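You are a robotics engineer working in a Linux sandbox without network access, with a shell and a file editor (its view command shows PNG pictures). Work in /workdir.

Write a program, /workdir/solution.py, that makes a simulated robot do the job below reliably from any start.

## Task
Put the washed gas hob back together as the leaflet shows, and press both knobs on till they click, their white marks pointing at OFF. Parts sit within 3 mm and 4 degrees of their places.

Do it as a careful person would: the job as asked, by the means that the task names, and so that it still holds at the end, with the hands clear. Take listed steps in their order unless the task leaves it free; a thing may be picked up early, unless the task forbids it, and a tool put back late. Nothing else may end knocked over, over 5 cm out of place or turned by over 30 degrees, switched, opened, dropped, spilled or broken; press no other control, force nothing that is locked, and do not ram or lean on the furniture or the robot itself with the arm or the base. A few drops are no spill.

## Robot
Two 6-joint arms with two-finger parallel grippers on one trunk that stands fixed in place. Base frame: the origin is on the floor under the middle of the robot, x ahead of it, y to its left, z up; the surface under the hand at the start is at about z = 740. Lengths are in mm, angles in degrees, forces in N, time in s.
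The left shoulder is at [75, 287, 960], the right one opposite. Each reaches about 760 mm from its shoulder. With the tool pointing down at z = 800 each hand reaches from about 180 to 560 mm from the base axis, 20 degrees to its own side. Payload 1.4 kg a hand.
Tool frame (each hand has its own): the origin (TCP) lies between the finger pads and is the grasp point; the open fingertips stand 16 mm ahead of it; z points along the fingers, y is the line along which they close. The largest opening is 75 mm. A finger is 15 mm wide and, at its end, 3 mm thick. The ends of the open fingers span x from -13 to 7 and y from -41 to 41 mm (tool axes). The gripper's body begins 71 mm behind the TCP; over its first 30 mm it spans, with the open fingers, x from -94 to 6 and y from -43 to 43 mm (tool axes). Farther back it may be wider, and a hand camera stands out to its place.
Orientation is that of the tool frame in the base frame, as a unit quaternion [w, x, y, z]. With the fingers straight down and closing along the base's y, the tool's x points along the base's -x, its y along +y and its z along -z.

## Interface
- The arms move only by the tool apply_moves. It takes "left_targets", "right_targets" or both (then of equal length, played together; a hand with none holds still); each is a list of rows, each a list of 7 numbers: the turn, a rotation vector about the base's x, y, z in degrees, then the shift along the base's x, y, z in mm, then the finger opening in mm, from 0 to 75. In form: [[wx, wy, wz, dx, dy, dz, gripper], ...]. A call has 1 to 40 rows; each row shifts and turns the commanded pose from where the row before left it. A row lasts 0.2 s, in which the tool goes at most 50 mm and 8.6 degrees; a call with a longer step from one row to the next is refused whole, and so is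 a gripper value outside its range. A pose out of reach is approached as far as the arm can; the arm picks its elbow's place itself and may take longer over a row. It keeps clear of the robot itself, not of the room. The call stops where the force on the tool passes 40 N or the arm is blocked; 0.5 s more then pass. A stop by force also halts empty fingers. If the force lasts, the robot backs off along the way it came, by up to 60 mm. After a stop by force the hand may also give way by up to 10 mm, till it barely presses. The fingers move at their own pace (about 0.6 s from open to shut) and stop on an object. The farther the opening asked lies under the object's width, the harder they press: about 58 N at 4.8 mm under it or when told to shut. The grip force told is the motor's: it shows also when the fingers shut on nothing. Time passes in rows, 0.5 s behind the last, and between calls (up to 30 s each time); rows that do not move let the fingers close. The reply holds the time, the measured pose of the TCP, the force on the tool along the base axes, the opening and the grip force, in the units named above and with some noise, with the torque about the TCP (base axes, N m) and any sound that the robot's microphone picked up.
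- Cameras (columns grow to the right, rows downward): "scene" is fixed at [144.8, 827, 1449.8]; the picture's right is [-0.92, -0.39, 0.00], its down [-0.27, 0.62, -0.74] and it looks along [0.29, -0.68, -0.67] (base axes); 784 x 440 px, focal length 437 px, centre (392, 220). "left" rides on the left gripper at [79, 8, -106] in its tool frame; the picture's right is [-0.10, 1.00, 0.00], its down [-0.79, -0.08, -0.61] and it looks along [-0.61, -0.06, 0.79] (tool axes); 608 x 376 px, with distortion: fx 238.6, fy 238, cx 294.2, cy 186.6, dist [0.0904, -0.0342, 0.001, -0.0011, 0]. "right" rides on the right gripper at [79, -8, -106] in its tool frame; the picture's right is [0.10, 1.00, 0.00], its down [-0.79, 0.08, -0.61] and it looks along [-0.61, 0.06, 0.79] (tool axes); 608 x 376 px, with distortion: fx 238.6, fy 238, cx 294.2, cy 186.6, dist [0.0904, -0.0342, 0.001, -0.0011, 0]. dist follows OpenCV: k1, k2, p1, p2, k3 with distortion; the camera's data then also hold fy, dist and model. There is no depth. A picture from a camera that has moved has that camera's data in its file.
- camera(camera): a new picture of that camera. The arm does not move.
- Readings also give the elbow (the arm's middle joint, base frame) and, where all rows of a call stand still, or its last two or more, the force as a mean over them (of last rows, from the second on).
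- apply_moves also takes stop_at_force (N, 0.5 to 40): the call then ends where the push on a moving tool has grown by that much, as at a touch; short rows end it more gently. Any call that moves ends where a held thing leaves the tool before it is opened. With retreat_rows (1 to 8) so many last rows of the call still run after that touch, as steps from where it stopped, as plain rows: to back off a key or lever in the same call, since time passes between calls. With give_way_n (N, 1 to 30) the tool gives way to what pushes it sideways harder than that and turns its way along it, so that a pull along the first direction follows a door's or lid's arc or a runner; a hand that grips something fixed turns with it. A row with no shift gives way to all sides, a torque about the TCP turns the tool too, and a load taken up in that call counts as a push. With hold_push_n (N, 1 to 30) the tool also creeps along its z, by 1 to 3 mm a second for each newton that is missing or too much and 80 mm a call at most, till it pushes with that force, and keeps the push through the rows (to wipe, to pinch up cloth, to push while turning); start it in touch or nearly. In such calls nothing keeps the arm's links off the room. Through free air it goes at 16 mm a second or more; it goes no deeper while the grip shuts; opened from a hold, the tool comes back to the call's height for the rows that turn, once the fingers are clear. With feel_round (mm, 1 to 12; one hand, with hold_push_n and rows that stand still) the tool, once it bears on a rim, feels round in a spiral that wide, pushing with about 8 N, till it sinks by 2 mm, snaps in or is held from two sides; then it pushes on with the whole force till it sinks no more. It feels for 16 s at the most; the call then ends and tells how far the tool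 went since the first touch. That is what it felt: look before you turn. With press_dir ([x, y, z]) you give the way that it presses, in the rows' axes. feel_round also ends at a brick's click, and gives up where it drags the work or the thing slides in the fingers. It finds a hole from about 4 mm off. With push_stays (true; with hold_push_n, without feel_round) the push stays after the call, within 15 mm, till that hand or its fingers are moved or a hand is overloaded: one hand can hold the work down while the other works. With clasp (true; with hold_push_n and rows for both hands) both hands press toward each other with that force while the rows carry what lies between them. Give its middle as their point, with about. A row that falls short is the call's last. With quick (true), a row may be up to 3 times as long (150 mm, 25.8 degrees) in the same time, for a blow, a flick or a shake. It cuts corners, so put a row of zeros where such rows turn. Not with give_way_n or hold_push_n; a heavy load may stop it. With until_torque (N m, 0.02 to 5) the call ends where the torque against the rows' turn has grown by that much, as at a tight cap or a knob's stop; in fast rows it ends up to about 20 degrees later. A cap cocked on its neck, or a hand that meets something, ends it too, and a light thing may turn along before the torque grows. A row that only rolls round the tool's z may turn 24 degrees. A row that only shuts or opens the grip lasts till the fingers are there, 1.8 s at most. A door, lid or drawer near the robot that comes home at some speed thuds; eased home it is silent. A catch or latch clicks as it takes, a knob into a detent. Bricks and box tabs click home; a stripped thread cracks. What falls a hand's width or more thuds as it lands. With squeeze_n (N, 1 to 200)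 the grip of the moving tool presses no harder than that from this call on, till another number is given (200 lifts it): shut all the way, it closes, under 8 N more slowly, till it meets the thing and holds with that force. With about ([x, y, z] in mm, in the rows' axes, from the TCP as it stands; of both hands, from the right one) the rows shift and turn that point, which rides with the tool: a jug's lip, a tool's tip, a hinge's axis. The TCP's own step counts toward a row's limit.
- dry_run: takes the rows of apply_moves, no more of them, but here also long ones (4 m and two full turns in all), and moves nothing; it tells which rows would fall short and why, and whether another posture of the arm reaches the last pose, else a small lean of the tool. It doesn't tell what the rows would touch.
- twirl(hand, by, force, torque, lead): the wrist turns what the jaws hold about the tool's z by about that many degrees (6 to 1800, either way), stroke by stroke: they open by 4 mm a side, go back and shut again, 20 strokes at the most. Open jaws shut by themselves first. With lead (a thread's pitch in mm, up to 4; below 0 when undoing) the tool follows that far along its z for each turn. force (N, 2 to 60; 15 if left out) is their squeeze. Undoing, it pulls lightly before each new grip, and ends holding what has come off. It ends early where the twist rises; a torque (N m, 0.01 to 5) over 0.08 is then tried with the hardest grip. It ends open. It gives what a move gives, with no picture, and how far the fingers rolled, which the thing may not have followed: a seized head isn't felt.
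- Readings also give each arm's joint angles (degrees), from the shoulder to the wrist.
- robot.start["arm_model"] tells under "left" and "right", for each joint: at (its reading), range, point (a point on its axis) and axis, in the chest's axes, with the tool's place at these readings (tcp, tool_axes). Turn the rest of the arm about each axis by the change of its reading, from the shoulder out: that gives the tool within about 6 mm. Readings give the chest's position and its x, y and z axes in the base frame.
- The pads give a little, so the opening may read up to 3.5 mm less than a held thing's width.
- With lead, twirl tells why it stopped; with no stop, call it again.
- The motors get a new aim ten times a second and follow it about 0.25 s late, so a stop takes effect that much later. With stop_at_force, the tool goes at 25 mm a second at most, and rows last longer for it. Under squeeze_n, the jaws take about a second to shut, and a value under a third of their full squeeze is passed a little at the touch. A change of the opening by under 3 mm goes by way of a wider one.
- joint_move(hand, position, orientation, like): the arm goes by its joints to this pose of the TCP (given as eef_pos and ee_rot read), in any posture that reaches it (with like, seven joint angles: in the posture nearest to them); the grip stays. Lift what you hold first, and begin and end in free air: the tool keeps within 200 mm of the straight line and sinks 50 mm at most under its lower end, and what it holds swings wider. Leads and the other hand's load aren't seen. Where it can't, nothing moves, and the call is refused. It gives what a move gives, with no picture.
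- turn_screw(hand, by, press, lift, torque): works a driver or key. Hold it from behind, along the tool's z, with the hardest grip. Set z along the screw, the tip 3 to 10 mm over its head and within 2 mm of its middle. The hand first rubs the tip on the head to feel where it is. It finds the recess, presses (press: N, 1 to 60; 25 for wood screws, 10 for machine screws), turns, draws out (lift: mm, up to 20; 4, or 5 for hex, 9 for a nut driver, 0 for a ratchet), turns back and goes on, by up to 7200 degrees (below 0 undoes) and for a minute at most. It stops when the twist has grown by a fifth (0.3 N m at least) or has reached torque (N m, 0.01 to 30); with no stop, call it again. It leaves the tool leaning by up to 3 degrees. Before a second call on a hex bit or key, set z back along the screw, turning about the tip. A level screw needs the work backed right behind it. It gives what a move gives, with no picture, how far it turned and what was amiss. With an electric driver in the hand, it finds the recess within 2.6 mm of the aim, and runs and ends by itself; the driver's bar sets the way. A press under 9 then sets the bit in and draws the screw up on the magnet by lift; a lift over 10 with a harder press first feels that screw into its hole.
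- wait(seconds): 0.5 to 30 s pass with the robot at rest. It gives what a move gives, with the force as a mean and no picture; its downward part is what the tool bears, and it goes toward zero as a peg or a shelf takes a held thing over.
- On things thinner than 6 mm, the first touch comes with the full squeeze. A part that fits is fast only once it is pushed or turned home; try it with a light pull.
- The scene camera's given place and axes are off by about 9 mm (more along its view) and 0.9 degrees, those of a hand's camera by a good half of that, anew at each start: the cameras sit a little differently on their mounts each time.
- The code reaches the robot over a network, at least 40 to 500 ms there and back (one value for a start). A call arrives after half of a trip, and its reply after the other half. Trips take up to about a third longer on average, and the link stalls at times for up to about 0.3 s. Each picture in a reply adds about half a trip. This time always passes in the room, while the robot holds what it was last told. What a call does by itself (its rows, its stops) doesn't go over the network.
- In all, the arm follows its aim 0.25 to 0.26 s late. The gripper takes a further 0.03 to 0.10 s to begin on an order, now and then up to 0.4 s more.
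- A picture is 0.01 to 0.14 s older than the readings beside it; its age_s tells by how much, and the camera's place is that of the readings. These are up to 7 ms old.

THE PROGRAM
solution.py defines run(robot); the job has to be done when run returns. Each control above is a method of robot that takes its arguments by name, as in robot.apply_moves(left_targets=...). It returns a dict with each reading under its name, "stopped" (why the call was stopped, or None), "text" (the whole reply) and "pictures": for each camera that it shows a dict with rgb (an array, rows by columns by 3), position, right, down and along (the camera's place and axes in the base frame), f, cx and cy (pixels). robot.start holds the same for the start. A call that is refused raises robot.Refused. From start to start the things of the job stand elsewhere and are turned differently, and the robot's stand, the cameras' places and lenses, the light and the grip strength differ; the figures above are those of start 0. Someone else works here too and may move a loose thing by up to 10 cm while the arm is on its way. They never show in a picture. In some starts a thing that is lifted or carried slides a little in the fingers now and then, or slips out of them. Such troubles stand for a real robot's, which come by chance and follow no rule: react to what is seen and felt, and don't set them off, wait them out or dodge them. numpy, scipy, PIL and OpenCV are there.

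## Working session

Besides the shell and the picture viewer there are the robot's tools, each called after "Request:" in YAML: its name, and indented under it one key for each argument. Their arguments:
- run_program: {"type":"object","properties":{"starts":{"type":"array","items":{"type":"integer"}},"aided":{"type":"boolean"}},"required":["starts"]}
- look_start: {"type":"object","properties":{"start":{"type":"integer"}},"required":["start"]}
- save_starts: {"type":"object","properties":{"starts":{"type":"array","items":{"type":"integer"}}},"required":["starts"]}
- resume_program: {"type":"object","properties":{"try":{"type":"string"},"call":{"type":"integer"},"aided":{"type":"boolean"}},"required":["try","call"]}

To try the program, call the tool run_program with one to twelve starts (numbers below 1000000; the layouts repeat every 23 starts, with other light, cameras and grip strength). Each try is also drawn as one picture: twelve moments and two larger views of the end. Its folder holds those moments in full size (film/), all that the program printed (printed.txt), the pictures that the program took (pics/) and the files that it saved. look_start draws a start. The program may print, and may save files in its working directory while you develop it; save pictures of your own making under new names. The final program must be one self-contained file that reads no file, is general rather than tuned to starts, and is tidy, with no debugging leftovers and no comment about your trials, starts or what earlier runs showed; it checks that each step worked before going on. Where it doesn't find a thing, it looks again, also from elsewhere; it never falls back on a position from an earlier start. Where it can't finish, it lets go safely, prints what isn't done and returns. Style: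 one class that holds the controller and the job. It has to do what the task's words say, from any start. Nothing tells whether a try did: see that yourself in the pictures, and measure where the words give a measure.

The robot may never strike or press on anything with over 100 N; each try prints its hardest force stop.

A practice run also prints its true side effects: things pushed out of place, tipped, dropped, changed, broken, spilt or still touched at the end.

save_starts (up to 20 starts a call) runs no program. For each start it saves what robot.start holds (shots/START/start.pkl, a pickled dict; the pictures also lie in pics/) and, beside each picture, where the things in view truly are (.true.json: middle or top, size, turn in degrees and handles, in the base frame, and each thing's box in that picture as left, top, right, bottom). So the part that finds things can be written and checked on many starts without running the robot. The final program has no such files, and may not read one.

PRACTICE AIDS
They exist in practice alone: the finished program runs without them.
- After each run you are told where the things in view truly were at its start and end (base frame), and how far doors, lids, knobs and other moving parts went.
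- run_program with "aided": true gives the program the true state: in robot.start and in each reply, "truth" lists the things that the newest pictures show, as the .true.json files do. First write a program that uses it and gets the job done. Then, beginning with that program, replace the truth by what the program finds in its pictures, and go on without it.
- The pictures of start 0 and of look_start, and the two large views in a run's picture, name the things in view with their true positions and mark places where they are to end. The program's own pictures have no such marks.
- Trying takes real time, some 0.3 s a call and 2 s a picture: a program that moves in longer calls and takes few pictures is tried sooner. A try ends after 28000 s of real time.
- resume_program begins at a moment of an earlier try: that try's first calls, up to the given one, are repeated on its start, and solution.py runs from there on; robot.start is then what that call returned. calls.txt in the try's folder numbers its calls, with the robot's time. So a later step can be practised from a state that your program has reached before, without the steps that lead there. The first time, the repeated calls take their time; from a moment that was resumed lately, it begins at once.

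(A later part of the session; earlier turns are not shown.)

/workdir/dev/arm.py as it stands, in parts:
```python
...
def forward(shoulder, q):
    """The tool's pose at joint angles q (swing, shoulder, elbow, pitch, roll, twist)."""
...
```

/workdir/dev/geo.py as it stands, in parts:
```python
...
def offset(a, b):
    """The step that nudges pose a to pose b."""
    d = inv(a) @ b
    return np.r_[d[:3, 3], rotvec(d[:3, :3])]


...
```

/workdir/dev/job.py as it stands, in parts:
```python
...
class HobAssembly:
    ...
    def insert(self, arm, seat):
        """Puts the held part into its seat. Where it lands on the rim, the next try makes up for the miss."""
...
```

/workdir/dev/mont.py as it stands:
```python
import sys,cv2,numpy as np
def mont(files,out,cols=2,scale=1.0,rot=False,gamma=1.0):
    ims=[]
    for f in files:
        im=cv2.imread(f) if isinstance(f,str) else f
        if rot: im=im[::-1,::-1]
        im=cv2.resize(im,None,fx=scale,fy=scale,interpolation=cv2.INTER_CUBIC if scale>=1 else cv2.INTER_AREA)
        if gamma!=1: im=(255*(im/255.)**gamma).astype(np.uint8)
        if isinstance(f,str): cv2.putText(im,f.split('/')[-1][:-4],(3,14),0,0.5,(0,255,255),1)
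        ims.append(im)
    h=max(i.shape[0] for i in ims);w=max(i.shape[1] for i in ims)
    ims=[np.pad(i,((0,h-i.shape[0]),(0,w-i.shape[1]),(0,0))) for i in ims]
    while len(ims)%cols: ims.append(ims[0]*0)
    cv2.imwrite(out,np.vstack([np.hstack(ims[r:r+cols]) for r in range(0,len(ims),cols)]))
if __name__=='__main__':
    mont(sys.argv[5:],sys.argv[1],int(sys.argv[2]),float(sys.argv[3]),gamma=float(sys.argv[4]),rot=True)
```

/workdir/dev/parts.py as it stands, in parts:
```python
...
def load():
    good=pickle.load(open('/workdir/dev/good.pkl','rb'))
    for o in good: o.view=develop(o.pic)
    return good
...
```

```bash
cd /workdir/runs/054_start409/pics; python3 ../../../dev/mont.py /tmp/p.png 4 .62 .8 $(for n in 259 262 270 278 282 299 306 323 330 345 358 361 365 367 369 380; do echo ${n}_right.png; done); cd /workdir; sed -n 376,412p runs/047_start317/log.txt | cut -c1-200; sed -n 496,540p runs/047_start317/log.txt | cut -c1-200
```

```text
239 618   drive [  1.1  -1.5 -21. ] err [ 0.2 -0.4  3.1] bias [ 0.  -0.2  0.2 -0.4  0.1  0. ]
240 618 look 97 left hob 0.90 244 innov [-0.4 -0.2 -0.3 | 0.1 -0.0 -0.0]
240 618   load q 0.97 0.00  [-0.4 0.2 0.1 | -0.3 0.2 -0.1] off [2.3 -2.1 18.1 | -0.8 -0.9 -0.1]
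241 622   press [ -2.7   0.7 -22.8] err [1.4 0.3 4.8] bias [ 0.  -0.2  0.2 -0.4  0.1  0. ] F [ 1.9 -1.9 -1.1]
242 622 look 98 left hob 0.89 238 innov [-0.3 0.3 -0.3 | -0.0 0.0 0.0]
242 622   load q 0.69 0.69  [-0.4 0.2 -0.0 | -0.2 0.3 0.1] off [0.4 -0.1 -0.5 | -0.1 0.1 0.1]
244 627   fingers 20 19.8 moved [0.1 0.1 0. ]
245 630   drive [-0.1 -0.1 42.4] err [-1.   0.5 -2. ] bias [ 0.  -0.2  0.1 -0.4  0.1  0. ]
246 630 look 99 left hob 0.90 204 innov [-0.5 -0.7 0.3 | 0.1 -0.1 -0.1]
246 630   examine pan support q 0.92 share 0.92 n 276 [0.5 -0.2 -0.6 | -0.0 0.1 -0.0]
246 630   examine pan support q 0.92 share 0.92 n 275 [0.5 -0.2 -0.7 | -0.0 0.1 -0.0]
246 630 SEATED pan support True [0.5 -0.2 -0.6 | -0.0 0.1 -0.0]
246 630 INSTALL pan support 1 real 1225 cpu 225
246 630 PLAN pan support right grip (-47, 0, 0) tilt 50 az -28 -> 6 cost 3.2 final [626.3 -84.7 791. ] 0.1s
247 638   cross left [ 220.   381.8 1020. ] err [ 1.2  0.6 -0. ]
248 645   cross right [ 725.7 -312.4  832.7] err [ 1.4 -3.6  1.1]
249 645 look 100 right hob 0.00 0 innov [0.1 0.4 -0.2 | -0.1 0.0 -0.1]
249 645   examine pan support q 1.00 share 1.00 n 391 [0.8 -1.4 -0.2 | -0.0 -0.1 -0.2]
250 647   drive [ -1.3  -0.1 -19.3] err [0.4 2.1 0.2] bias [-0.  -0.2  0.3 -0.3 -0.   0. ]
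251 650   drive [ -0.4   0.7 -27.6] err [ 0.1 -0.6  2. ] bias [-0.  -0.1  0.4 -0.4 -0.   0. ]
252 650 look 101 right hob 0.00 0 innov [0.0 0.0 -0.0 | -0.0 0.0 -0.0]
252 650   examine pan support q 0.90 share 0.90 n 360 [-1.4 1.6 -1.0 | -0.1 0.3 0.2]
253 652   drive [-0.4  2.  -3.1] err [-0.2 -3.1  0.7] bias [-0.  -0.1  0.4 -0.4 -0.   0. ]
254 652 look 102 right hob 0.00 0 innov [0.0 0.0 -0.0 | -0.0 0.0 -0.0]
254 652   examine pan support q 0.89 share 0.89 n 346 [0.9 -2.3 0.0 | 0.1 -0.1 -0.2]
255 654   fingers 0 6.8 moved [-0.3  0.2 -2.6]
256 657   REPLY ['stopped in row 8 (right hand): the arm was blocked; the commanded pose is now the measured one']
256 657 TROUBLE the right arm was stopped: stopped in row 8 (right hand): the arm was blocked; the commanded pose is now the measured one
256 657 RECOVER left None 19.8
256 657 RECOVER right pan support 6.8
258 660   drive [ 0.3  0.2 30.1] err [-1.8 -0.5 -7.8] bias [-0.  -0.2  0.1 -0.1 -0.  -0. ]
258 660 PUT pan support False
259 666   cross right [ 725.  -314.2  809. ] err [2.8 2.4 6.1]
260 666 look 103 right hob 0.00 0 innov [0.0 0.0 -0.0 | -0.0 0.0 -0.0]
260 666   load q 0.89 0.00  [-0.1 0.1 -0.6 | 0.1 -0.3 -0.0] off [1.4 3.8 30.8 | 0.3 -0.6 0.2]
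261 668   drive [ -2.2   0.4 -21.5] err [ 0.2 -3.1  1.8] bias [-0.  -0.1  0.4 -0.2 -0.  -0. ]
262 670   press [ -0.1  -0.8 -12. ] err [0.9 0.8 4. ] bias [-0.  -0.1  0.4 -0.2 -0.  -0. ] F [-3.5 -0.6 -2. ]
324 784 RECOVER left None 19.8
324 784 RECOVER right None 19.8
325 785   fingers 33.8 33.8 moved [0.6 0.1 2.1]
326 787   drive [ 0.2 -0.5 40.5] err [-2.   0.2 -3.8] bias [-0.  -0.1 -0.4  0.1 -0.  -0. ]
326 787 PLAN pan support right grip (-47, 0, 0) tilt 40 az -25 -> 6 cost 12.5 final [626.3 -84.7 791. ] 1.2s
327 791   cross right [ 710.3 -310.4  841.9] err [-5.4  1.7 -7.3]
328 791 look 119 right hob 0.00 0 innov [0.0 0.0 -0.0 | -0.0 0.0 -0.0]
328 791   examine pan support q 0.34 share 0.34 n 150 [1.7 -1.6 -1.1 | 0.8 -0.3 -2.1]
328 791 TROUBLE the pan support is not where it was
328 791 RECOVER left None 19.8
328 791 RECOVER right None 22.0
329 793   fingers 36.0 35.6 moved [ 0.5  0.1 -0.5]
330 795   drive [-8.2 -0.2 40. ] err [-0.4  1.3 -1.8] bias [-0.  -0.3 -0.1 -0.2 -0.  -0. ]
330 795 SEARCH pan support [ 759.2 -333.7  748. ]
331 799   cross right [ 655.4 -329.7  893.5] err [ 1.1  3.  -0.6]
332 799 look 120 right hob 0.89 57 innov [-0.2 -0.2 0.1 | 0.0 -0.0 0.0]
332 799   found pan support [ 759.9 -334.6  740.2] yaw -27 q 0.91
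332 799 collect 11.5s missing []
332 799 PLAN pan support right grip (-47, 0, 0) tilt 40 az -27 -> 6 cost 16.9 final [626.3 -84.7 791. ] 0.6s
333 813   cross right [ 711.4 -310.3  834.1] err [ 0.9 -1.   5.4]
334 813 look 121 right hob 0.00 0 innov [0.2 0.1 -0.1 | -0.0 0.0 -0.0]
334 813   examine pan support q 1.00 share 1.00 n 396 [2.5 0.1 0.4 | -0.0 -0.1 -0.2]
335 815   drive [ -2.4  -3.1 -22.6] err [2.1 3.1 4.3] bias [ 0.  -0.2 -0.  -0.1 -0.  -0. ]
336 817   drive [  1.9   0.5 -32.3] err [-0.1 -0.4  1.6] bias [ 0.   0.  -0.4  0.1 -0.  -0. ]
337 817 look 122 right hob 0.00 0 innov [0.0 0.0 -0.0 | -0.0 0.0 -0.0]
337 817   examine pan support q 0.98 share 0.98 n 399 [-0.4 -0.1 -0.6 | 0.1 -0.0 0.1]
338 820   drive [-0.5  2.3 -2.7] err [ 0.2 -2.3 -0.6] bias [ 0.  -0.1 -0.3  0.1 -0.  -0. ]
339 820 look 123 right hob 0.00 0 innov [0.0 0.0 -0.0 | -0.0 0.0 -0.0]
339 820   examine pan support q 0.98 share 0.98 n 394 [-0.1 -0.4 -0.6 | -0.1 0.1 -0.0]
340 822   fingers 0 6.8 moved [0.7 0.  0.1]
341 824   drive [-4.2 -0.5 24.9] err [ 1.9  0.  -0.9] bias [ 0.  -0.3  0.   0.1 -0.  -0. ]
342 824 look 124 right hob 0.00 0 innov [0.0 0.0 -0.0 | -0.0 0.0 -0.0]
342 824   load q 0.94 0.00  [-0.4 0.0 -0.8 | 0.1 0.3 -0.1] 
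342 824 PUT pan support True
343 833   cross right [573.4 -90.9 871.1] err [ 3.  -0.2  7.8]
344 833 look 125 right hob 0.76 156 innov [1.9 0.3 0.8 | -0.1 0.3 -0.0]
344 833   load q 0.93 0.00  [-0.5 0.1 -0.9 | 0.2 0.4 -0.1] off [2.4 0.2 37.9 | 0.6 -0.4 -0.1]
345 836   drive [ -0.8   0.8 -24.1] err [1.7 0.6 3.2] bias [ 0.  -0.   0.2  0.1 -0.  -0. ]
346 836 look 126 right hob 0.80 145 innov [-0.3 -0.4 -0.5 | 0.0 -0.1 -0.0]
346 836   load q 0.90 0.00  [-0.5 0.1 -0.9 | 0.3 0.4 -0.1] off [4.1 0.7 18.5 | 0.3 -1.4 -0.3]
346 836   trim [-1.3  0.2] 0.3
347 839   drive [-1.5  0.6 -0.6] err [ 0.5 -0.5  0.6] bias [ 0.  -0.   0.2  0.1 -0.  -0. ]
348 839 look 127 right hob 0.86 173 innov [0.0 0.3 0.3 | -0.0 0.0 -0.0]
348 839   load q 0.90 0.00  [-0.5 0.1 -0.9 | 0.3 0.4 -0.1] off [3.1 1.4 18.0 | 0.4 -1.2 -0.2]
349 842   press [ -2.6  -0.4 -22.5] err [ 1.1 -0.4  4.1] bias [ 0.  -0.   0.2  0.1 -0.  -0. ] F [-0.4  0.2 -0.7]
```

View /tmp/p.png

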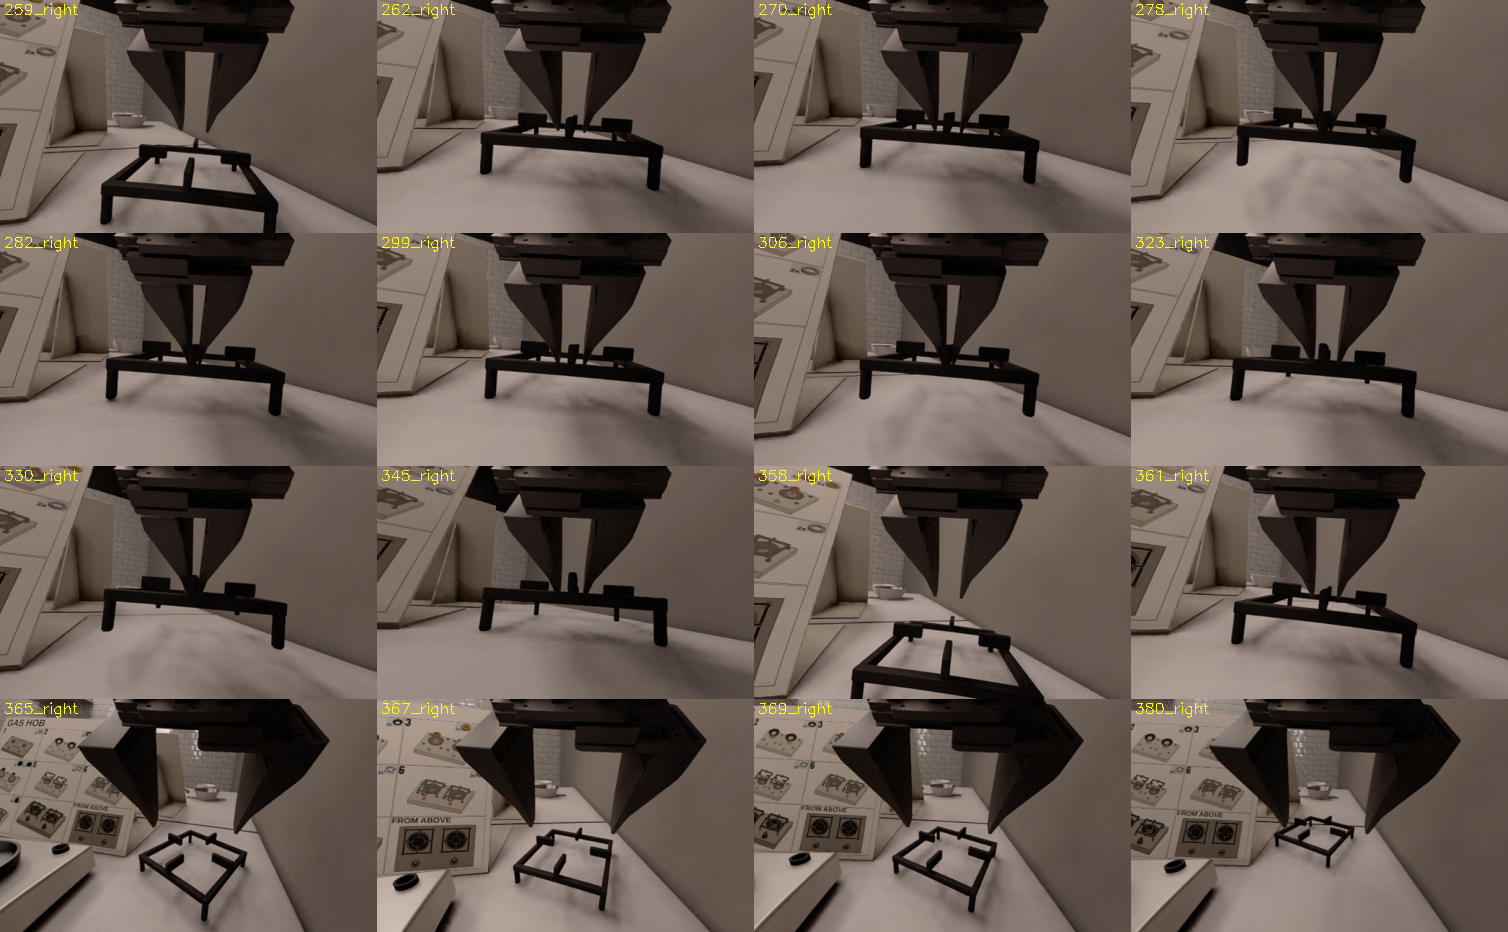

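```bash
cd /workdir; cat > /tmp/lag.py <<'E'
import sys,glob,pickle; sys.path.insert(0,'/workdir/dev')
from job import *
np.set_printoptions(precision=1,suppress=True,linewidth=200)
R=[]
for f in sorted(glob.glob('runs/0[3-5]*/rec.pkl')):
    try: rec=pickle.load(open(f,'rb'))
    except Exception: continue
    for r in rec:
        a,b=forward(0,r['aim']),forward(0,r['q'])
        R.append((np.linalg.norm((a-b)[:3,3]),np.degrees(np.linalg.norm(offset(a,b)[3:])),f.split('/')[1],r['n'],r['load'],np.degrees(r['aim']-r['q']),np.degrees(r['q']),np.hypot(*b[:2,3]),(b-forward(0,r['q0']))[2,3]))
R.sort(key=lambda r:-r[0])
for r in R[:30]: print('%.1f mm %.1f deg'%r[:2],*r[2:7],'r %.0f dz %.0f'%r[7:])
print()
for r in sorted(R,key=lambda r:r[3]):
    if r[2]=='047_start317' and r[4]=='pan support' and r[3]>250: print('%.1f mm %.1f deg'%r[:2],*r[2:7],'r %.0f dz %.0f'%r[7:])
E
python3 /tmp/lag.py; grep -l "was blocked" runs/*/log.txt runs/*/printed.txt
```

```text
71.2 mm 9.5 deg 043_start202 247 pan support [-0.1 -3.3 -2.8 -3.4 -1.2  0.3] [  3.   63.4  55.2  15.4 -23.4 -19.8] r 641 dz 20
68.8 mm 9.3 deg 047_start317 302 pan support [ 0.3 -3.6 -1.7 -4.1 -1.3  0.3] [  3.   66.5  47.9  19.2 -22.3 -18.5] r 653 dz 23
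68.3 mm 9.4 deg 047_start317 258 pan support [-0.  -3.4 -2.  -3.9 -1.8  0.3] [  2.8  63.4  54.2  16.7 -23.  -19.6] r 641 dz 22
68.1 mm 9.5 deg 043_start208 337 pan support [ 0.  -3.9 -1.  -4.5 -1.7  0.1] [  3.3  72.   47.5  11.2 -37.5 -26.8] r 659 dz 18
68.1 mm 9.6 deg 032_start24 254 pan support [-0.  -3.8 -1.  -4.5 -1.9 -0.1] [  2.6  72.5  45.4  11.7 -37.4 -26.6] r 665 dz 24
67.6 mm 9.4 deg 047_start317 276 pan support [-0.  -3.5 -1.6 -4.4 -1.3  0.3] [  2.7  64.7  50.5  18.8 -22.6 -19. ] r 647 dz 25
65.6 mm 9.3 deg 044_start208 290 pan support [-0.1 -3.  -2.1 -3.9 -1.9  0. ] [  2.9  71.3  48.   10.9 -37.6 -27. ] r 660 dz 24
65.4 mm 9.2 deg 043_start205 241 pan support [ 0.  -3.5 -1.9 -3.8 -1.  -0.1] [  2.1  56.4  66.5  15.5 -13.2 -18.7] r 607 dz 18
64.9 mm 9.7 deg 030_start44 232 pan support [ 0.1 -3.2 -2.  -4.2  1.8  0.2] [-21.1  53.3  63.4  21.4  12.3  23.5] r 609 dz 10
64.7 mm 9.0 deg 047_start320 239 pan support [-0.1 -3.7 -1.5 -3.8 -0.8 -0.1] [  2.   57.6  64.7  16.3 -13.4 -18.6] r 610 dz 16
64.0 mm 10.3 deg 053_start336 230 pan support [-0.  -2.8 -1.8 -5.7 -0.7  0.7] [ -6.8  35.  110.1 -18.8  -7.5  27.6] r 531 dz 21
63.4 mm 8.7 deg 043_start202 286 pan support [-0.  -3.2 -2.2 -3.2 -1.2 -0.1] [  2.6  66.9  45.7  28.2 -19.2 -21.9] r 632 dz 20
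63.3 mm 8.9 deg 053_start343 246 pan support [ 0.3 -3.3 -2.2 -3.3 -1.3 -0. ] [ 22.2  54.8  56.5  25.9 -11.7 -16.8] r 618 dz 20
63.3 mm 9.1 deg 053_start343 238 pan support [-0.  -3.7 -1.  -4.3 -0.8 -0. ] [  2.   57.   63.9  17.6 -13.  -18.7] r 611 dz 20
63.0 mm 9.2 deg 047_start315 181 pan support [-0.  -3.7 -1.1 -4.4  0.7 -0.1] [-4.7 63.5 53.3 27.   8.2  9.8] r 609 dz 19
62.7 mm 9.7 deg 053_start336 278 pan support [ 0.  -3.2 -1.7 -4.8  0.3 -0.2] [ 18.7  37.1  94.3  -0.3   1.4 -17. ] r 557 dz 21
61.6 mm 9.6 deg 043_start205 245 pan support [ 0.2 -3.9 -0.1 -5.5 -1.2  0.1] [ 22.2  54.9  59.2  22.1 -12.1 -16.9] r 620 dz -20
61.4 mm 9.2 deg 046_start301 210 pan support [ 0.1 -3.7 -1.  -4.6 -0.6 -0. ] [ 1.2 57.7 65.6 21.1 -9.  -9.7] r 586 dz 16
61.3 mm 8.8 deg 053_start338 234 pan support [-0.  -3.2 -1.8 -3.7  0.7 -0. ] [-4.6 62.6 54.1 26.5  8.2 10. ] r 609 dz 19
61.1 mm 8.7 deg 047_start312 207 pan support [-0.  -3.2 -2.  -3.2  1.9  0.1] [-20.8  62.3  56.9  23.   28.4  29.9] r 611 dz 20
60.6 mm 9.6 deg 053_start336 229 pan support [-0.  -2.9 -1.6 -5.2 -0.6  0.5] [ -6.8  38.5 110.7 -23.7  -7.3  27.6] r 533 dz 3
60.4 mm 9.2 deg 053_start336 277 pan support [ 0.  -3.1 -1.7 -4.4  0.2 -0.1] [ 18.7  39.6  95.9  -4.6   1.4 -17. ] r 558 dz 3
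59.8 mm 8.6 deg 043_start209 216 pan support [-0.1 -3.3 -1.7 -3.6 -0.3  0. ] [ 1.  57.3 66.1 20.8 -8.8 -9.6] r 585 dz 18
59.2 mm 8.6 deg 053_start343 237 pan support [-0.  -3.2 -1.3 -4.1 -0.8 -0. ] [  1.9  58.7  65.7  13.8 -13.  -18.7] r 611 dz 4
58.0 mm 8.8 deg 046_start304 230 pan support [ 0.  -3.  -2.  -3.8 -0.7 -0.1] [  6.4  45.   89.    9.1 -10.6 -10. ] r 534 dz 18
57.8 mm 8.6 deg 046_start301 237 pan support [ 0.  -3.5 -1.2 -3.8 -0.4  0. ] [-4.5 58.2 61.5 28.4 -3.1 -7.1] r 577 dz 17
57.7 mm 9.2 deg 047_start320 243 pan support [ 0.3 -3.6  0.1 -5.6 -1.3 -0.1] [ 22.1  56.   56.4  23.8 -11.7 -16.7] r 624 dz -15
57.7 mm 8.4 deg 043_start208 304 pan support [-0.  -3.2 -1.7 -3.6  0.6 -0. ] [-1.9 50.2 75.7 15.6  2.6  3.7] r 572 dz 20
57.5 mm 8.7 deg 049_start328 217 None [-0.1  2.7  2.1  3.8 -0.2 -0. ] [29.7 57.2 67.6 14.9 25.9 29.9] r 602 dz -0
57.5 mm 8.5 deg 032_start24 218 pan support [ 0.  -3.1 -1.7 -3.7 -0.1 -0.1] [-1.8 49.7 75.9 16.   1.5  3.9] r 571 dz 21

68.3 mm 9.4 deg 047_start317 258 pan support [-0.  -3.4 -2.  -3.9 -1.8  0.3] [  2.8  63.4  54.2  16.7 -23.  -19.6] r 641 dz 22
39.1 mm 7.7 deg 047_start317 259 pan support [ 0.3 -1.5  0.3 -6.4 -1.5 -0. ] [  3.1  64.8  53.1  12.6 -23.6 -19.6] r 656 dz 2
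41.6 mm 7.6 deg 047_start317 261 pan support [-0.2 -1.1 -0.9 -5.3 -1.5 -0.1] [  2.6  66.3  54.7   9.9 -23.5 -19.5] r 654 dz -20
39.4 mm 7.2 deg 047_start317 262 pan support [-0.1 -0.8 -1.3 -5.  -1.4 -0. ] [  2.7  66.8  55.9   7.6 -23.5 -19.5] r 654 dz -8
33.4 mm 6.8 deg 047_start317 263 pan support [-0.1 -0.6 -0.5 -5.4 -1.3 -0.2] [  2.7  67.   56.    6.  -23.6 -19.3] r 658 dz 1
67.6 mm 9.4 deg 047_start317 276 pan support [-0.  -3.5 -1.6 -4.4 -1.3  0.3] [  2.7  64.7  50.5  18.8 -22.6 -19. ] r 647 dz 25
42.2 mm 7.9 deg 047_start317 277 pan support [ 0.2 -1.5 -0.2 -6.1 -1.4 -0. ] [  3.   65.4  51.9  13.  -23.1 -19. ] r 659 dz -2
44.6 mm 8.3 deg 047_start317 279 pan support [-0.2 -1.4 -0.6 -6.  -1.9 -0. ] [  2.6  67.3  52.1  11.7 -23.2 -19. ] r 657 dz -19
39.1 mm 7.5 deg 047_start317 280 pan support [-0.1 -1.2 -0.3 -5.7 -1.4 -0.1] [  2.6  68.2  52.2  10.  -23.2 -18.9] r 659 dz -7
36.8 mm 7.4 deg 047_start317 281 pan support [-0.1 -0.8 -0.5 -5.9 -1.4 -0.2] [  2.7  68.4  52.3   8.7 -23.2 -18.7] r 662 dz 0
68.8 mm 9.3 deg 047_start317 302 pan support [ 0.3 -3.6 -1.7 -4.1 -1.3  0.3] [  3.   66.5  47.9  19.2 -22.3 -18.5] r 653 dz 23
40.9 mm 7.8 deg 047_start317 303 pan support [ 0.2 -1.6  0.3 -6.4 -0.9 -0. ] [  3.3  67.   48.7  14.3 -22.6 -18.5] r 664 dz 1
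43.6 mm 7.8 deg 047_start317 305 pan support [-0.3 -1.2 -1.1 -5.3 -1.7 -0. ] [  2.7  68.4  50.4  11.6 -22.9 -18.5] r 662 dz -20
39.8 mm 7.4 deg 047_start317 306 pan support [-0.1 -0.9 -1.  -5.3 -1.3 -0.1] [  2.7  69.   51.3   9.6 -22.9 -18.5] r 663 dz -7
35.3 mm 7.0 deg 047_start317 307 pan support [-0.  -0.6 -0.8 -5.4 -1.2 -0.3] [  2.7  69.1  51.6   8.  -23.  -18.3] r 666 dz 0
56.9 mm 8.0 deg 047_start317 341 pan support [-0.1 -3.6 -0.6 -3.7 -1.2 -0.2] [  1.7  69.2  40.   30.6 -18.5 -21.4] r 641 dz 24
32.4 mm 6.5 deg 047_start317 343 pan support [ 0.2 -0.9 -0.5 -5.1 -0.8  0.1] [ 25.4  36.6  85.6  14.8 -12.3 -13.7] r 549 dz 66
34.4 mm 6.7 deg 047_start317 345 pan support [ 0.2 -1.  -0.7 -4.9 -1.  -0. ] [ 25.7  38.1  88.6   9.6 -13.  -13.7] r 550 dz -20
41.5 mm 7.1 deg 047_start317 347 pan support [ 0.1 -1.8 -1.1 -4.2 -0.4 -0. ] [ 25.6  38.   88.6   9.8 -12.8 -13.7] r 550 dz 0
31.5 mm 6.5 deg 047_start317 349 pan support [ 0.1 -0.7 -0.4 -5.3 -0.8 -0. ] [ 25.6  40.   89.1   8.5 -12.8 -13.7] r 548 dz -19
runs/009_start3/log.txt
runs/020_start8/log.txt
runs/025_start5/log.txt
runs/035_start12/log.txt
runs/043_start202/log.txt
runs/047_start317/log.txt
runs/053_start336/log.txt
runs/009_start3/printed.txt
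runs/020_start8/printed.txt
runs/025_start5/printed.txt
runs/035_start12/printed.txt
runs/043_start202/printed.txt
runs/047_start317/printed.txt
runs/054_start409/printed.txt
```

```bash
cd /workdir; for r in 053_start336 043_start202 025_start5 020_start8; do echo == $r; grep -B4 -A4 "REPLY.*was blocked" runs/$r/log.txt | cut -c1-190 | head -44; done; echo; grep -B3 -A12 "REPLY.*out of reach" runs/0[45]*/log.txt | cut -c1-200 | grep -c REPLY; grep -c "REPLY.*out of reach" runs/0[45]*/log.txt | grep -v ':0'
```

```text
== 053_start336
499 1307   press [ -2.8   0.8 -23.4] err [ 4.4 -1.5  5.4] bias [-0.1 -0.1  0.4 -0.3  0.2 -0. ] F [ 0.  -0.4  2.2]
500 1309   press [ 0.   0.5 -9.8] err [ 0.4 -1.   6.3] bias [-0.1 -0.1  0.4 -0.3  0.2 -0. ] F [-2.2 -0.3  4.7]
501 1309 look 188 left hob 0.88 243 innov [-0.1 -0.3 -0.1 | 0.1 0.0 0.0]
501 1309   load q 0.24 0.33  [0.1 0.2 0.4 | 0.6 0.2 -0.2] off [2.5 4.9 0.4 | 1.2 -0.7 -0.0]
504 1316   REPLY ['heard: snap', 'stopped in row 5 (left hand): the arm was blocked; the commanded pose is now the measured one']
504 1316 TROUBLE the left arm was stopped: stopped in row 5 (left hand): the arm was blocked; the commanded pose is now the measured one
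504 1316 RECOVER left hob knob 30.8
506 1320   REPLY ['heard: pop']
506 1320   drive [ 0.1  0.4 29.9] err [-2.5  0.2 -4.3] bias [-0.1 -0.1  0.1 -0.   0.2 -0. ]
== 043_start202
242 571   drive [-1.5  0.6 -3.4] err [-0.2 -0.7  1.4] bias [-0.  -0.1  0.5 -0.5 -0.   0. ]
243 571 look 97 right hob 0.00 0 innov [0.0 -0.0 0.0 | 0.0 0.0 -0.0]
243 571   examine pan support q 0.89 share 0.89 n 323 [0.5 0.6 2.5 | 0.1 -0.2 -0.0]
244 573   fingers 0 6.8 moved [ 0.1 -0.4 -0.7]
245 576   REPLY ['stopped in row 8 (right hand): the arm was blocked; the commanded pose is now the measured one']
245 576 TROUBLE the right arm was stopped: stopped in row 8 (right hand): the arm was blocked; the commanded pose is now the measured one
245 576 RECOVER left None 19.7
245 576 RECOVER right pan support 6.8
247 578   drive [ 0.3 -0.6 30.3] err [ -3.3   0.1 -10. ] bias [-0.  -0.2 -0.1  0.1 -0.   0. ]
--
260 604   drive [  0.7  -2.6 -26.7] err [-0.4  3.5 -0.1] bias [-0.  -0.  -0.1 -0.  -0.   0. ]
261 604 look 101 right hob 0.00 0 innov [0.0 -0.0 0.0 | 0.0 0.0 -0.0]
261 604   examine pan support q 0.89 share 0.89 n 331 [-0.2 -0.0 -0.4 | 0.0 0.2 0.0]
262 605   fingers 0 6.8 moved [-0.5  0.1 -1.5]
263 608   REPLY ['stopped in row 8 (right hand): the arm was blocked; the commanded pose is now the measured one']
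263 608 TROUBLE the right arm was stopped: stopped in row 8 (right hand): the arm was blocked; the commanded pose is now the measured one
263 608 RECOVER left None 19.7
263 608 RECOVER right pan support 6.8
265 612   REPLY ['stopped in row 8 (right hand): the arm was blocked; the commanded pose is now the measured one']
267 615   fingers 20 19.7 moved [ 9.1 -0.5  5.1]
269 618   drive [-0.3 -0.5 42.3] err [-0.1  0.3 -3.6] bias [-0.  -0.3  0.2 -0.3 -0.   0. ]
269 618 RECOVER left None 19.7
269 618 RECOVER right None 19.7
== 025_start5
67 177 RECOVER right None 19.2
68 178   fingers 33.2 33.3 moved [0. 0. 0.]
69 181   drive [ 0.  0. 40.] err [-1.1  1.3 -1. ] bias [ 0.  -0.1 -0.1 -0.   0.   0. ]
69 181 PLAN drip ring right grip (0, -51.4, 15) tilt 34 az 30 -> -10 cost 2.1 final [615.2 -18.4 791. ] 0.5s
70 184   REPLY ['the right forearm leant on something, up to 15 N', 'stopped in row 12 (right hand): the arm was blocked; the commanded pose is now the measured one']
70 184 TROUBLE the right arm was stopped: stopped in row 12 (right hand): the arm was blocked; the commanded pose is now the measured one
70 184 RECOVER left None 17.4
70 184 RECOVER right None 19.2
71 185   fingers 33.2 33.3 moved [0.1 0.5 0. ]
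== 020_start8
559 951 PUT pan support True
560 958   cross left [601.7  75.  873.2] err [-12.7  73.   -3.8]
561 958 look 238 left hob 0.06 19 innov [-0.2 0.3 -0.2 | 0.0 -0.1 -0.1]
561 958   load q 0.93 0.00  [-0.1 0.3 -0.4 | 0.4 0.1 0.1] off [-19.3 89.3 25.3 | 10.7 5.0 7.6]
562 962   REPLY ['stopped in row 15 (left hand): the arm was blocked; the commanded pose is now the measured one']
562 962 TROUBLE the left arm was stopped: stopped in row 15 (left hand): the arm was blocked; the commanded pose is now the measured one
562 962 RECOVER left pan support 6.8
563 964   drive [ 0.7  2.8 29.6] err [  2.   -8.4 -10. ] bias [-2.2 -0.8 -1.6 -3.7  0.   0. ]
563 964 PUT pan support False
--
590 1006 PUT pan support True
591 1012   cross left [597.4  75.1 869.5] err [-20.3 101.3 -12.2]
592 1012 look 250 left hob 0.11 12 innov [0.2 0.0 0.1 | -0.0 -0.0 0.0]
592 1012   load q 0.35 0.60 SLID [-2.8 3.1 -3.8 | 1.2 3.5 2.7] off [-33.9 129.9 15.0 | 15.7 9.3 17.4]
593 1020   REPLY ['stopped in row 27 (left hand): the arm was blocked; the commanded pose is now the measured one']
593 1020 TROUBLE the left arm was stopped: stopped in row 27 (left hand): the arm was blocked; the commanded pose is now the measured one
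593 1020 RECOVER left pan support 6.8
594 1022   drive [-0.1  0.1 30. ] err [  0.8  -0.5 -19.7] bias [ 0.1 -1.7 -1.  -5.4  2.  -0.2]
594 1022 PUT pan support False

32
runs/041_start109/log.txt:2
runs/041_start86/log.txt:1
runs/042_start25/log.txt:1
runs/043_start205/log.txt:1
runs/043_start208/log.txt:1
runs/047_start320/log.txt:1
runs/049_start324/log.txt:1
runs/049_start326/log.txt:2
runs/049_start328/log.txt:1
runs/049_start329/log.txt:2
runs/053_start336/log.txt:1
runs/053_start339/log.txt:2
```

```bash
cd /workdir; for r in $(grep -l "REPLY.*out of reach" runs/0[45]*/log.txt); do echo == $r; grep -B2 -A0 "REPLY.*out of reach" $r | cut -c1-260 ; done | head -90
```

```text
== runs/041_start109/log.txt
82 218   examine large burner crown q 0.82 share 0.82 n 82 [2.4 0.9 1.7 | -0.3 0.4 -0.0]
83 220   drive [ -4.7  -5.1 -14.7] err [0.1 0.6 0.2] bias [ 0.1 -0.  -0.3  0.3 -0.2 -0. ]
84 222   REPLY ["left hand out of reach, approached as far as the arm can: row 4 (row 4: the arm would meet the robot's body; short by 3.0 mm and 0.0 degrees)"]
--
370 764   REPLY ['heard: snap']
370 764 PRESSED True [2.24, -2.76, 10.89]
372 768   REPLY ["left hand out of reach, approached as far as the arm can: row 1 (row 1: the arm can't take that pose from this posture; short by 0.0 mm and 4.0 degrees)"]
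== runs/041_start86/log.txt
431 874   REPLY ['heard: snap']
431 874 PRESSED True [2.19, -0.77, 10.34]
433 878   REPLY ["left hand out of reach, approached as far as the arm can: row 1 (row 1: the arm can't take that pose from this posture; short by 0.0 mm and 4.0 degrees)"]
== runs/042_start25/log.txt
124 278 PUT large burner crown True
125 281 DROP large burner crown 0.27 [ 367.  -282.   847.5]
126 283   REPLY ["left hand out of reach, approached as far as the arm can: row 1 (row 1: the arm can't take that pose from this posture; short by 0.0 mm and 3.0 degrees)", 'heard: thud']
== runs/043_start205/log.txt
372 826   REPLY ['heard: snap']
372 826 PRESSED True [3.58, 1.92, 8.96]
374 830   REPLY ["right hand out of reach, approached as far as the arm can: row 1 (row 1: the arm can't take that pose from this posture; short by 0.0 mm and 4.0 degrees)"]
== runs/043_start208/log.txt
438 859   REPLY ['heard: snap']
438 859 PRESSED True [-1.58, 0.14, 10.67]
440 863   REPLY ["left hand out of reach, approached as far as the arm can: row 1 (row 1: the arm can't take that pose from this posture; short by 0.0 mm and 3.0 degrees)"]
== runs/047_start320/log.txt
359 760   REPLY ['heard: snap']
359 760 PRESSED True [3.07, 1.72, 9.71]
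361 764   REPLY ["right hand out of reach, approached as far as the arm can: row 1 (row 1: the arm can't take that pose from this posture; short by 0.0 mm and 4.0 degrees)"]
== runs/049_start324/log.txt
138 384 PUT large burner crown True
139 391 DROP large burner crown 0.83 [625.8  24.9 852.2]
140 393   REPLY ["left hand out of reach, approached as far as the arm can: row 1 (row 1: the arm can't take that pose from this posture; short by 0.0 mm and 3.0 degrees)"]
== runs/049_start326/log.txt
224 532 RIGHTING to lean 89
225 549   cross right [ 220.  -372.3 1020. ] err [ 0.   1.2 -2. ]
227 560   REPLY ['left hand out of reach, approached as far as the arm can: row 5 (row 5: the arm would meet the other arm; short by 4.0 mm and 0.0 degrees)']
--
230 565 PLAN small burner crown left lean 175 tilt 44 az -90 cost 27.9 to [328.7 237.  748.8] [np.int64(0), np.int64(7)]
230 565 RIGHTING to lean 92
231 567   REPLY ['left hand out of reach, approached as far as the arm can: row 3 (row 3: the arm would meet the other arm; short by 8.0 mm and 2.0 degrees)']
== runs/049_start328/log.txt
278 629 TROUBLE the left hand does not come to rest at the small burner crown
278 629 RECOVER left None 65.8
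279 630   REPLY ["left hand out of reach, approached as far as the arm can: row 1 (row 1: the arm can't take that pose from this posture; short by 0.0 mm and 4.0 degrees)"]
== runs/049_start329/log.txt
131 372   REPLY ['head pan, tilt: [-9.4, 64.1]']
131 372   drive [ -2.7   0.5 -17.5] err [0.8 0.  1.6] bias [-0.   0.1  0.1 -0.2 -0.   0.1]
132 373   REPLY ["right hand out of reach, approached as far as the arm can: row 4 (row 4: the arm would meet the robot's body; short by 5.0 mm and 0.0 degrees)", 'head pan, tilt: [-9.4, 64.1]']
--
498 1331   cross right [ 224.  -268.   915.1] err [1.  0.2 1.8]
499 1331 look 176 right hob 0.95 327 innov [0.0 -0.2 -0.0 | 0.0 0.0 0.0]
500 1334   REPLY ["right hand out of reach, approached as far as the arm can: row 9 (row 9: the arm would meet the robot's body; short by 3.0 mm and 5.0 degrees)", 'head pan, tilt: [-9.4, 64.1]']
== runs/053_start336/log.txt
591 1573   REPLY ['heard: snap']
591 1573 PRESSED True [-0.09, 1.07, 9.83]
593 1577   REPLY ["right hand out of reach, approached as far as the arm can: row 1 (row 1: the arm can't take that pose from this posture; short by 0.0 mm and 3.0 degrees)"]
== runs/053_start339/log.txt
88 255   examine large burner crown q 0.77 share 0.77 n 83 [1.3 -3.5 1.2 | 0.1 0.0 0.0]
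89 257   drive [ -1.3  -2.6 -18. ] err [ 2.4 -2.3  3.4] bias [ 0.1  0.3 -0.3  0.7 -0.1 -0.1]
90 259   REPLY ["left hand out of reach, approached as far as the arm can: row 5 (row 5: the arm would meet the robot's body; short by 5.0 mm and 0.0 degrees)"]
--
365 932   REPLY ['heard: snap']
365 932 PRESSED True [2.94, -2.22, 12.77]
367 936   REPLY ["left hand out of reach, approached as far as the arm can: row 1 (row 1: the arm can't take that pose from this posture; short by 0.0 mm and 4.0 degrees)"]
```

```bash
cd /workdir; grep -n joint runs/054_start408/calls.txt | tr '\n' ' '; echo; cat runs/054_start408/calls.txt | awk '{printf "%s:%d%s ", $1,$2,substr($4,1,1)}' | cut -c1-4200
```

```text
161:161 381.1 s joint_move 173:173 428.3 s joint_move 177:177 437.3 s joint_move 181:181 446.1 s joint_move 185:185 455.2 s joint_move 191:191 477.8 s joint_move 197:197 500.4 s joint_move 203:203 523.2 s joint_move 408:408 933.8 s joint_move 
1:5a 2:9a 3:15a 4:16c 5:21a 6:21c 7:26a 8:26c 9:31a 10:31c 11:35a 12:35c 13:41a 14:42c 15:46a 16:46c 17:50a 18:56a 19:56c 20:61a 21:62c 22:66a 23:66c 24:70a 25:70c 26:74a 27:75c 28:80a 29:80c 30:84a 31:84c 32:119a 33:123a 34:123c 35:125a 36:127a 37:127c 38:129a 39:131a 40:131c 41:139a 42:139c 43:142a 44:142c 45:144a 46:144c 47:147a 48:147c 49:151a 50:153a 51:153c 52:156a 53:157a 54:160a 55:160c 56:167a 57:171a 58:171c 59:173a 60:175a 61:175c 62:177a 63:179a 64:179c 65:189a 66:192a 67:192c 68:195a 69:195c 70:197a 71:197c 72:201a 73:203a 74:203c 75:206a 76:207a 77:210a 78:210c 79:217a 80:217c 81:219a 82:221a 83:221c 84:224a 85:224c 86:226a 87:228a 88:228c 89:236a 90:236c 91:239a 92:241a 93:241c 94:244a 95:245a 96:248a 97:248c 98:256a 99:262a 100:262c 101:264a 102:266a 103:266c 104:268a 105:270a 106:271c 107:276a 108:276c 109:279a 110:279c 111:281a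 112:282c 113:285a 114:285c 115:288a 116:289a 117:292a 118:292c 119:300a 120:300c 121:302a 122:304a 123:304c 124:306a 125:307c 126:309a 127:310c 128:312a 129:314a 130:314c 131:323a 132:324a 133:325c 134:327a 135:327c 136:331a 137:331c 138:334a 139:335a 140:337a 141:338c 142:346a 143:346c 144:352a 145:352c 146:358a 147:360a 148:362a 149:362c 150:365a 151:365c 152:368a 153:368c 154:370a 155:371c 156:373a 157:374c 158:375a 159:378a 160:380a 161:381j 162:383a 163:386a 164:387c 165:392a 166:392c 167:396a 168:397c 169:414a 170:423a 171:426a 172:427a 173:428j 174:430a 175:435a 176:436a 177:437j 178:439a 179:444a 180:445a 181:446j 182:448a 183:453a 184:454a 185:455j 186:457a 187:467a 188:470a 189:475a 190:476a 191:477j 192:480a 193:486a 194:495a 195:498a 196:499a 197:500j 198:502a 199:512a 200:515a 201:521a 202:522a 203:523j 204:525a 205:534a 206:534c 207:539a 208:539c 209:544a 210:546a 211:548a 212:548c 213:551a 214:551c 215:554a 216:554c 217:556a 218:557c 219:559a 220:561a 221:561c 222:570a 223:570c 224:572a 225:573c 226:575a 227:575c 228:578a 229:578c 230:581a 231:581c 232:585a 233:585c 234:587a 235:587c 236:591a 237:593a 238:593c 239:596a 240:597a 241:599a 242:600c 243:606a 244:610a 245:611c 246:613a 247:615a 248:615c 249:617a 250:619a 251:619c 252:627a 253:627c 254:629a 255:629c 256:632a 257:632c 258:634a 259:635c 260:638a 261:638c 262:641a 263:643a 264:645a 265:645c 266:648a 267:648c 268:655a 269:660a 270:660c 271:663a 272:665a 273:665c 274:666a 275:668a 276:670a 277:670c 278:679a 279:679c 280:681a 281:682c 282:684a 283:684c 284:687a 285:687c 286:690a 287:690c 288:693a 289:693c 290:697a 291:698a 292:701a 293:701c 294:707a 295:712a 296:712c 297:714a 298:716a 299:716c 300:719a 301:719c 302:721a 303:723a 304:725a 305:725c 306:733a 307:733c 308:735a 309:735c 310:738a 311:738c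 312:741a 313:741c 314:744a 315:744c 316:748a 317:749a 318:752a 319:752c 320:760a 321:760c 322:762a 323:764a 324:764c 325:767a 326:769a 327:769c 328:776a 329:776c 330:778a 331:778c 332:782a 333:782c 334:785a 335:786a 336:788a 337:789c 338:796a 339:796c 340:798a 341:800a 342:800c 343:802a 344:805a 345:805c 346:812a 347:812c 348:815a 349:815c 350:817a 351:818c 352:820a 353:820c 354:823a 355:823c 356:825a 357:825c 358:829a 359:829c 360:832a 361:833a 362:835a 363:836c 364:844a 365:844c 366:846a 367:849a 368:849c 369:850a 370:853a 371:853c 372:860a 373:860c 374:862a 375:864a 376:865c 377:867a 378:869a 379:871a 380:872c 381:877a 382:885a 383:889a 384:889c 385:891a 386:894a 387:894c 388:896a 389:897c 390:899a 391:901a 392:901c 393:910a 394:910c 395:913a 396:913c 397:915a 398:916c 399:919a 400:919c 401:921a 402:923a 403:925a 404:927a 405:929a 406:931a 407:932a 408:933j 409:936a 410:936c 411:942a 412:947a 413:947c 414:949a 415:952a 416:952c 417:955a 418:955c 419:957a 420:959a 421:959c 422:966a 423:966c 424:969a 425:969c 426:971a 427:972c 428:974a 429:975c 430:978a 431:978c 432:980a 433:982a 434:984a 435:986a 436:987a 437:990a 438:990c 439:992a 440:995a 441:997a 442:1003a 
```

View /workdir/runs/054_start408/film.png

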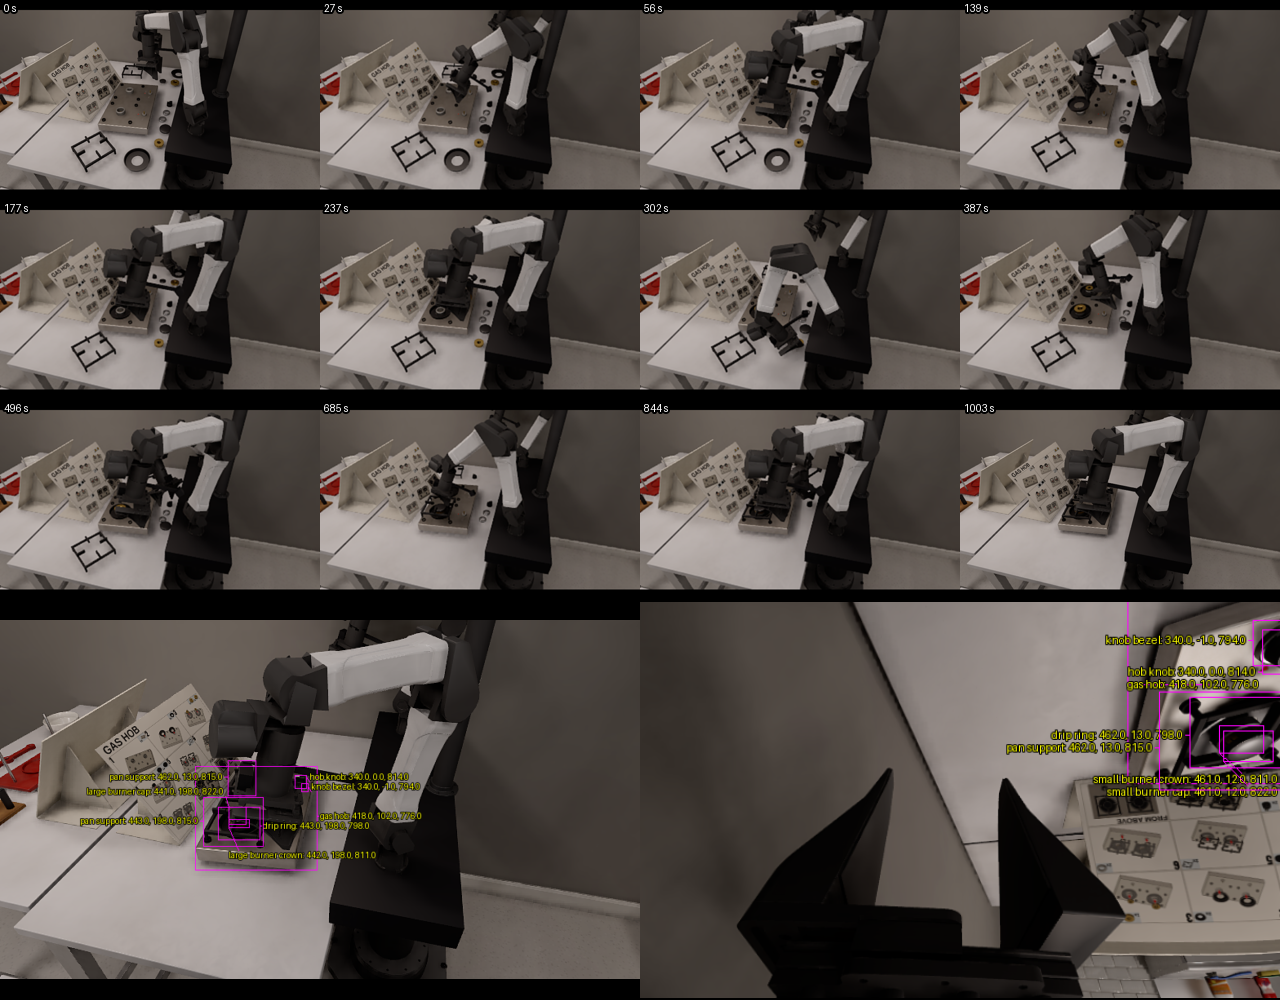

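```bash
cd /workdir/runs/054_start408/pics; ls | grep png | sed -n 62,90p | tr '\n' ' '; for f in $(ls | grep json | sed -n 66,82p); do echo $f $(python3 -c "
import json,numpy as np;d=json.load(open('$f'));print(d['position'],d['along'])"); done;  python3 ../../../dev/mont.py /tmp/p.png 4 .62 .8 $(ls | grep png | sed -n 70,81p)
```

```text
180_left.png 182_left.png 184_left.png 186_left.png 194_left.png 196_left.png 198_left.png 241_left.png 243_left.png 247_left.png 250_left.png 252_left.png 254_left.png 257_left.png 259_left.png 261_left.png 263_left.png 265_left.png 268_left.png 270_left.png 272_left.png 275_left.png 279_left.png 282_right.png 286_right.png 289_right.png 291_right.png 293_right.png 295_right.png 194_left.json [186.2, 216.6, 1024.3] [0.4337, -0.1232, -0.8926]
196_left.json [182.5, 291.4, 1017.8] [0.149, -0.6552, -0.7406]
198_left.json [165.2, 244.4, 1022.7] [0.3545, -0.4499, -0.8197]
241_left.json [147.1, 214.3, 910.5] [0.4466, -0.2492, -0.8594]
243_left.json [165.8, 222.8, 988.4] [0.3968, -0.412, -0.8203]
247_left.json [144.6, 216.3, 878.9] [0.4401, -0.2501, -0.8624]
250_left.json [144.8, 215.7, 878.6] [0.4422, -0.244, -0.8631]
252_left.json [145.2, 215.6, 878.1] [0.4398, -0.2451, -0.864]
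254_left.json [144.9, 215.8, 877.4] [0.4458, -0.2449, -0.861]
257_left.json [145.5, 218.0, 896.7] [0.4346, -0.2276, -0.8714]
259_left.json [390.7, 161.6, 983.9] [0.4144, 0.2666, -0.8702]
261_left.json [390.6, 159.4, 966.7] [0.4382, 0.278, -0.8548]
263_left.json [390.6, 160.1, 963.6] [0.4217, 0.2749, -0.864]
265_left.json [390.3, 160.2, 963.8] [0.4161, 0.2748, -0.8668]
268_left.json [394.9, 167.4, 964.4] [0.3737, 0.2316, -0.8982]
270_left.json [396.1, 168.7, 966.9] [0.3744, 0.2325, -0.8977]
272_left.json [395.1, 168.7, 968.1] [0.3655, 0.2269, -0.9027]
```

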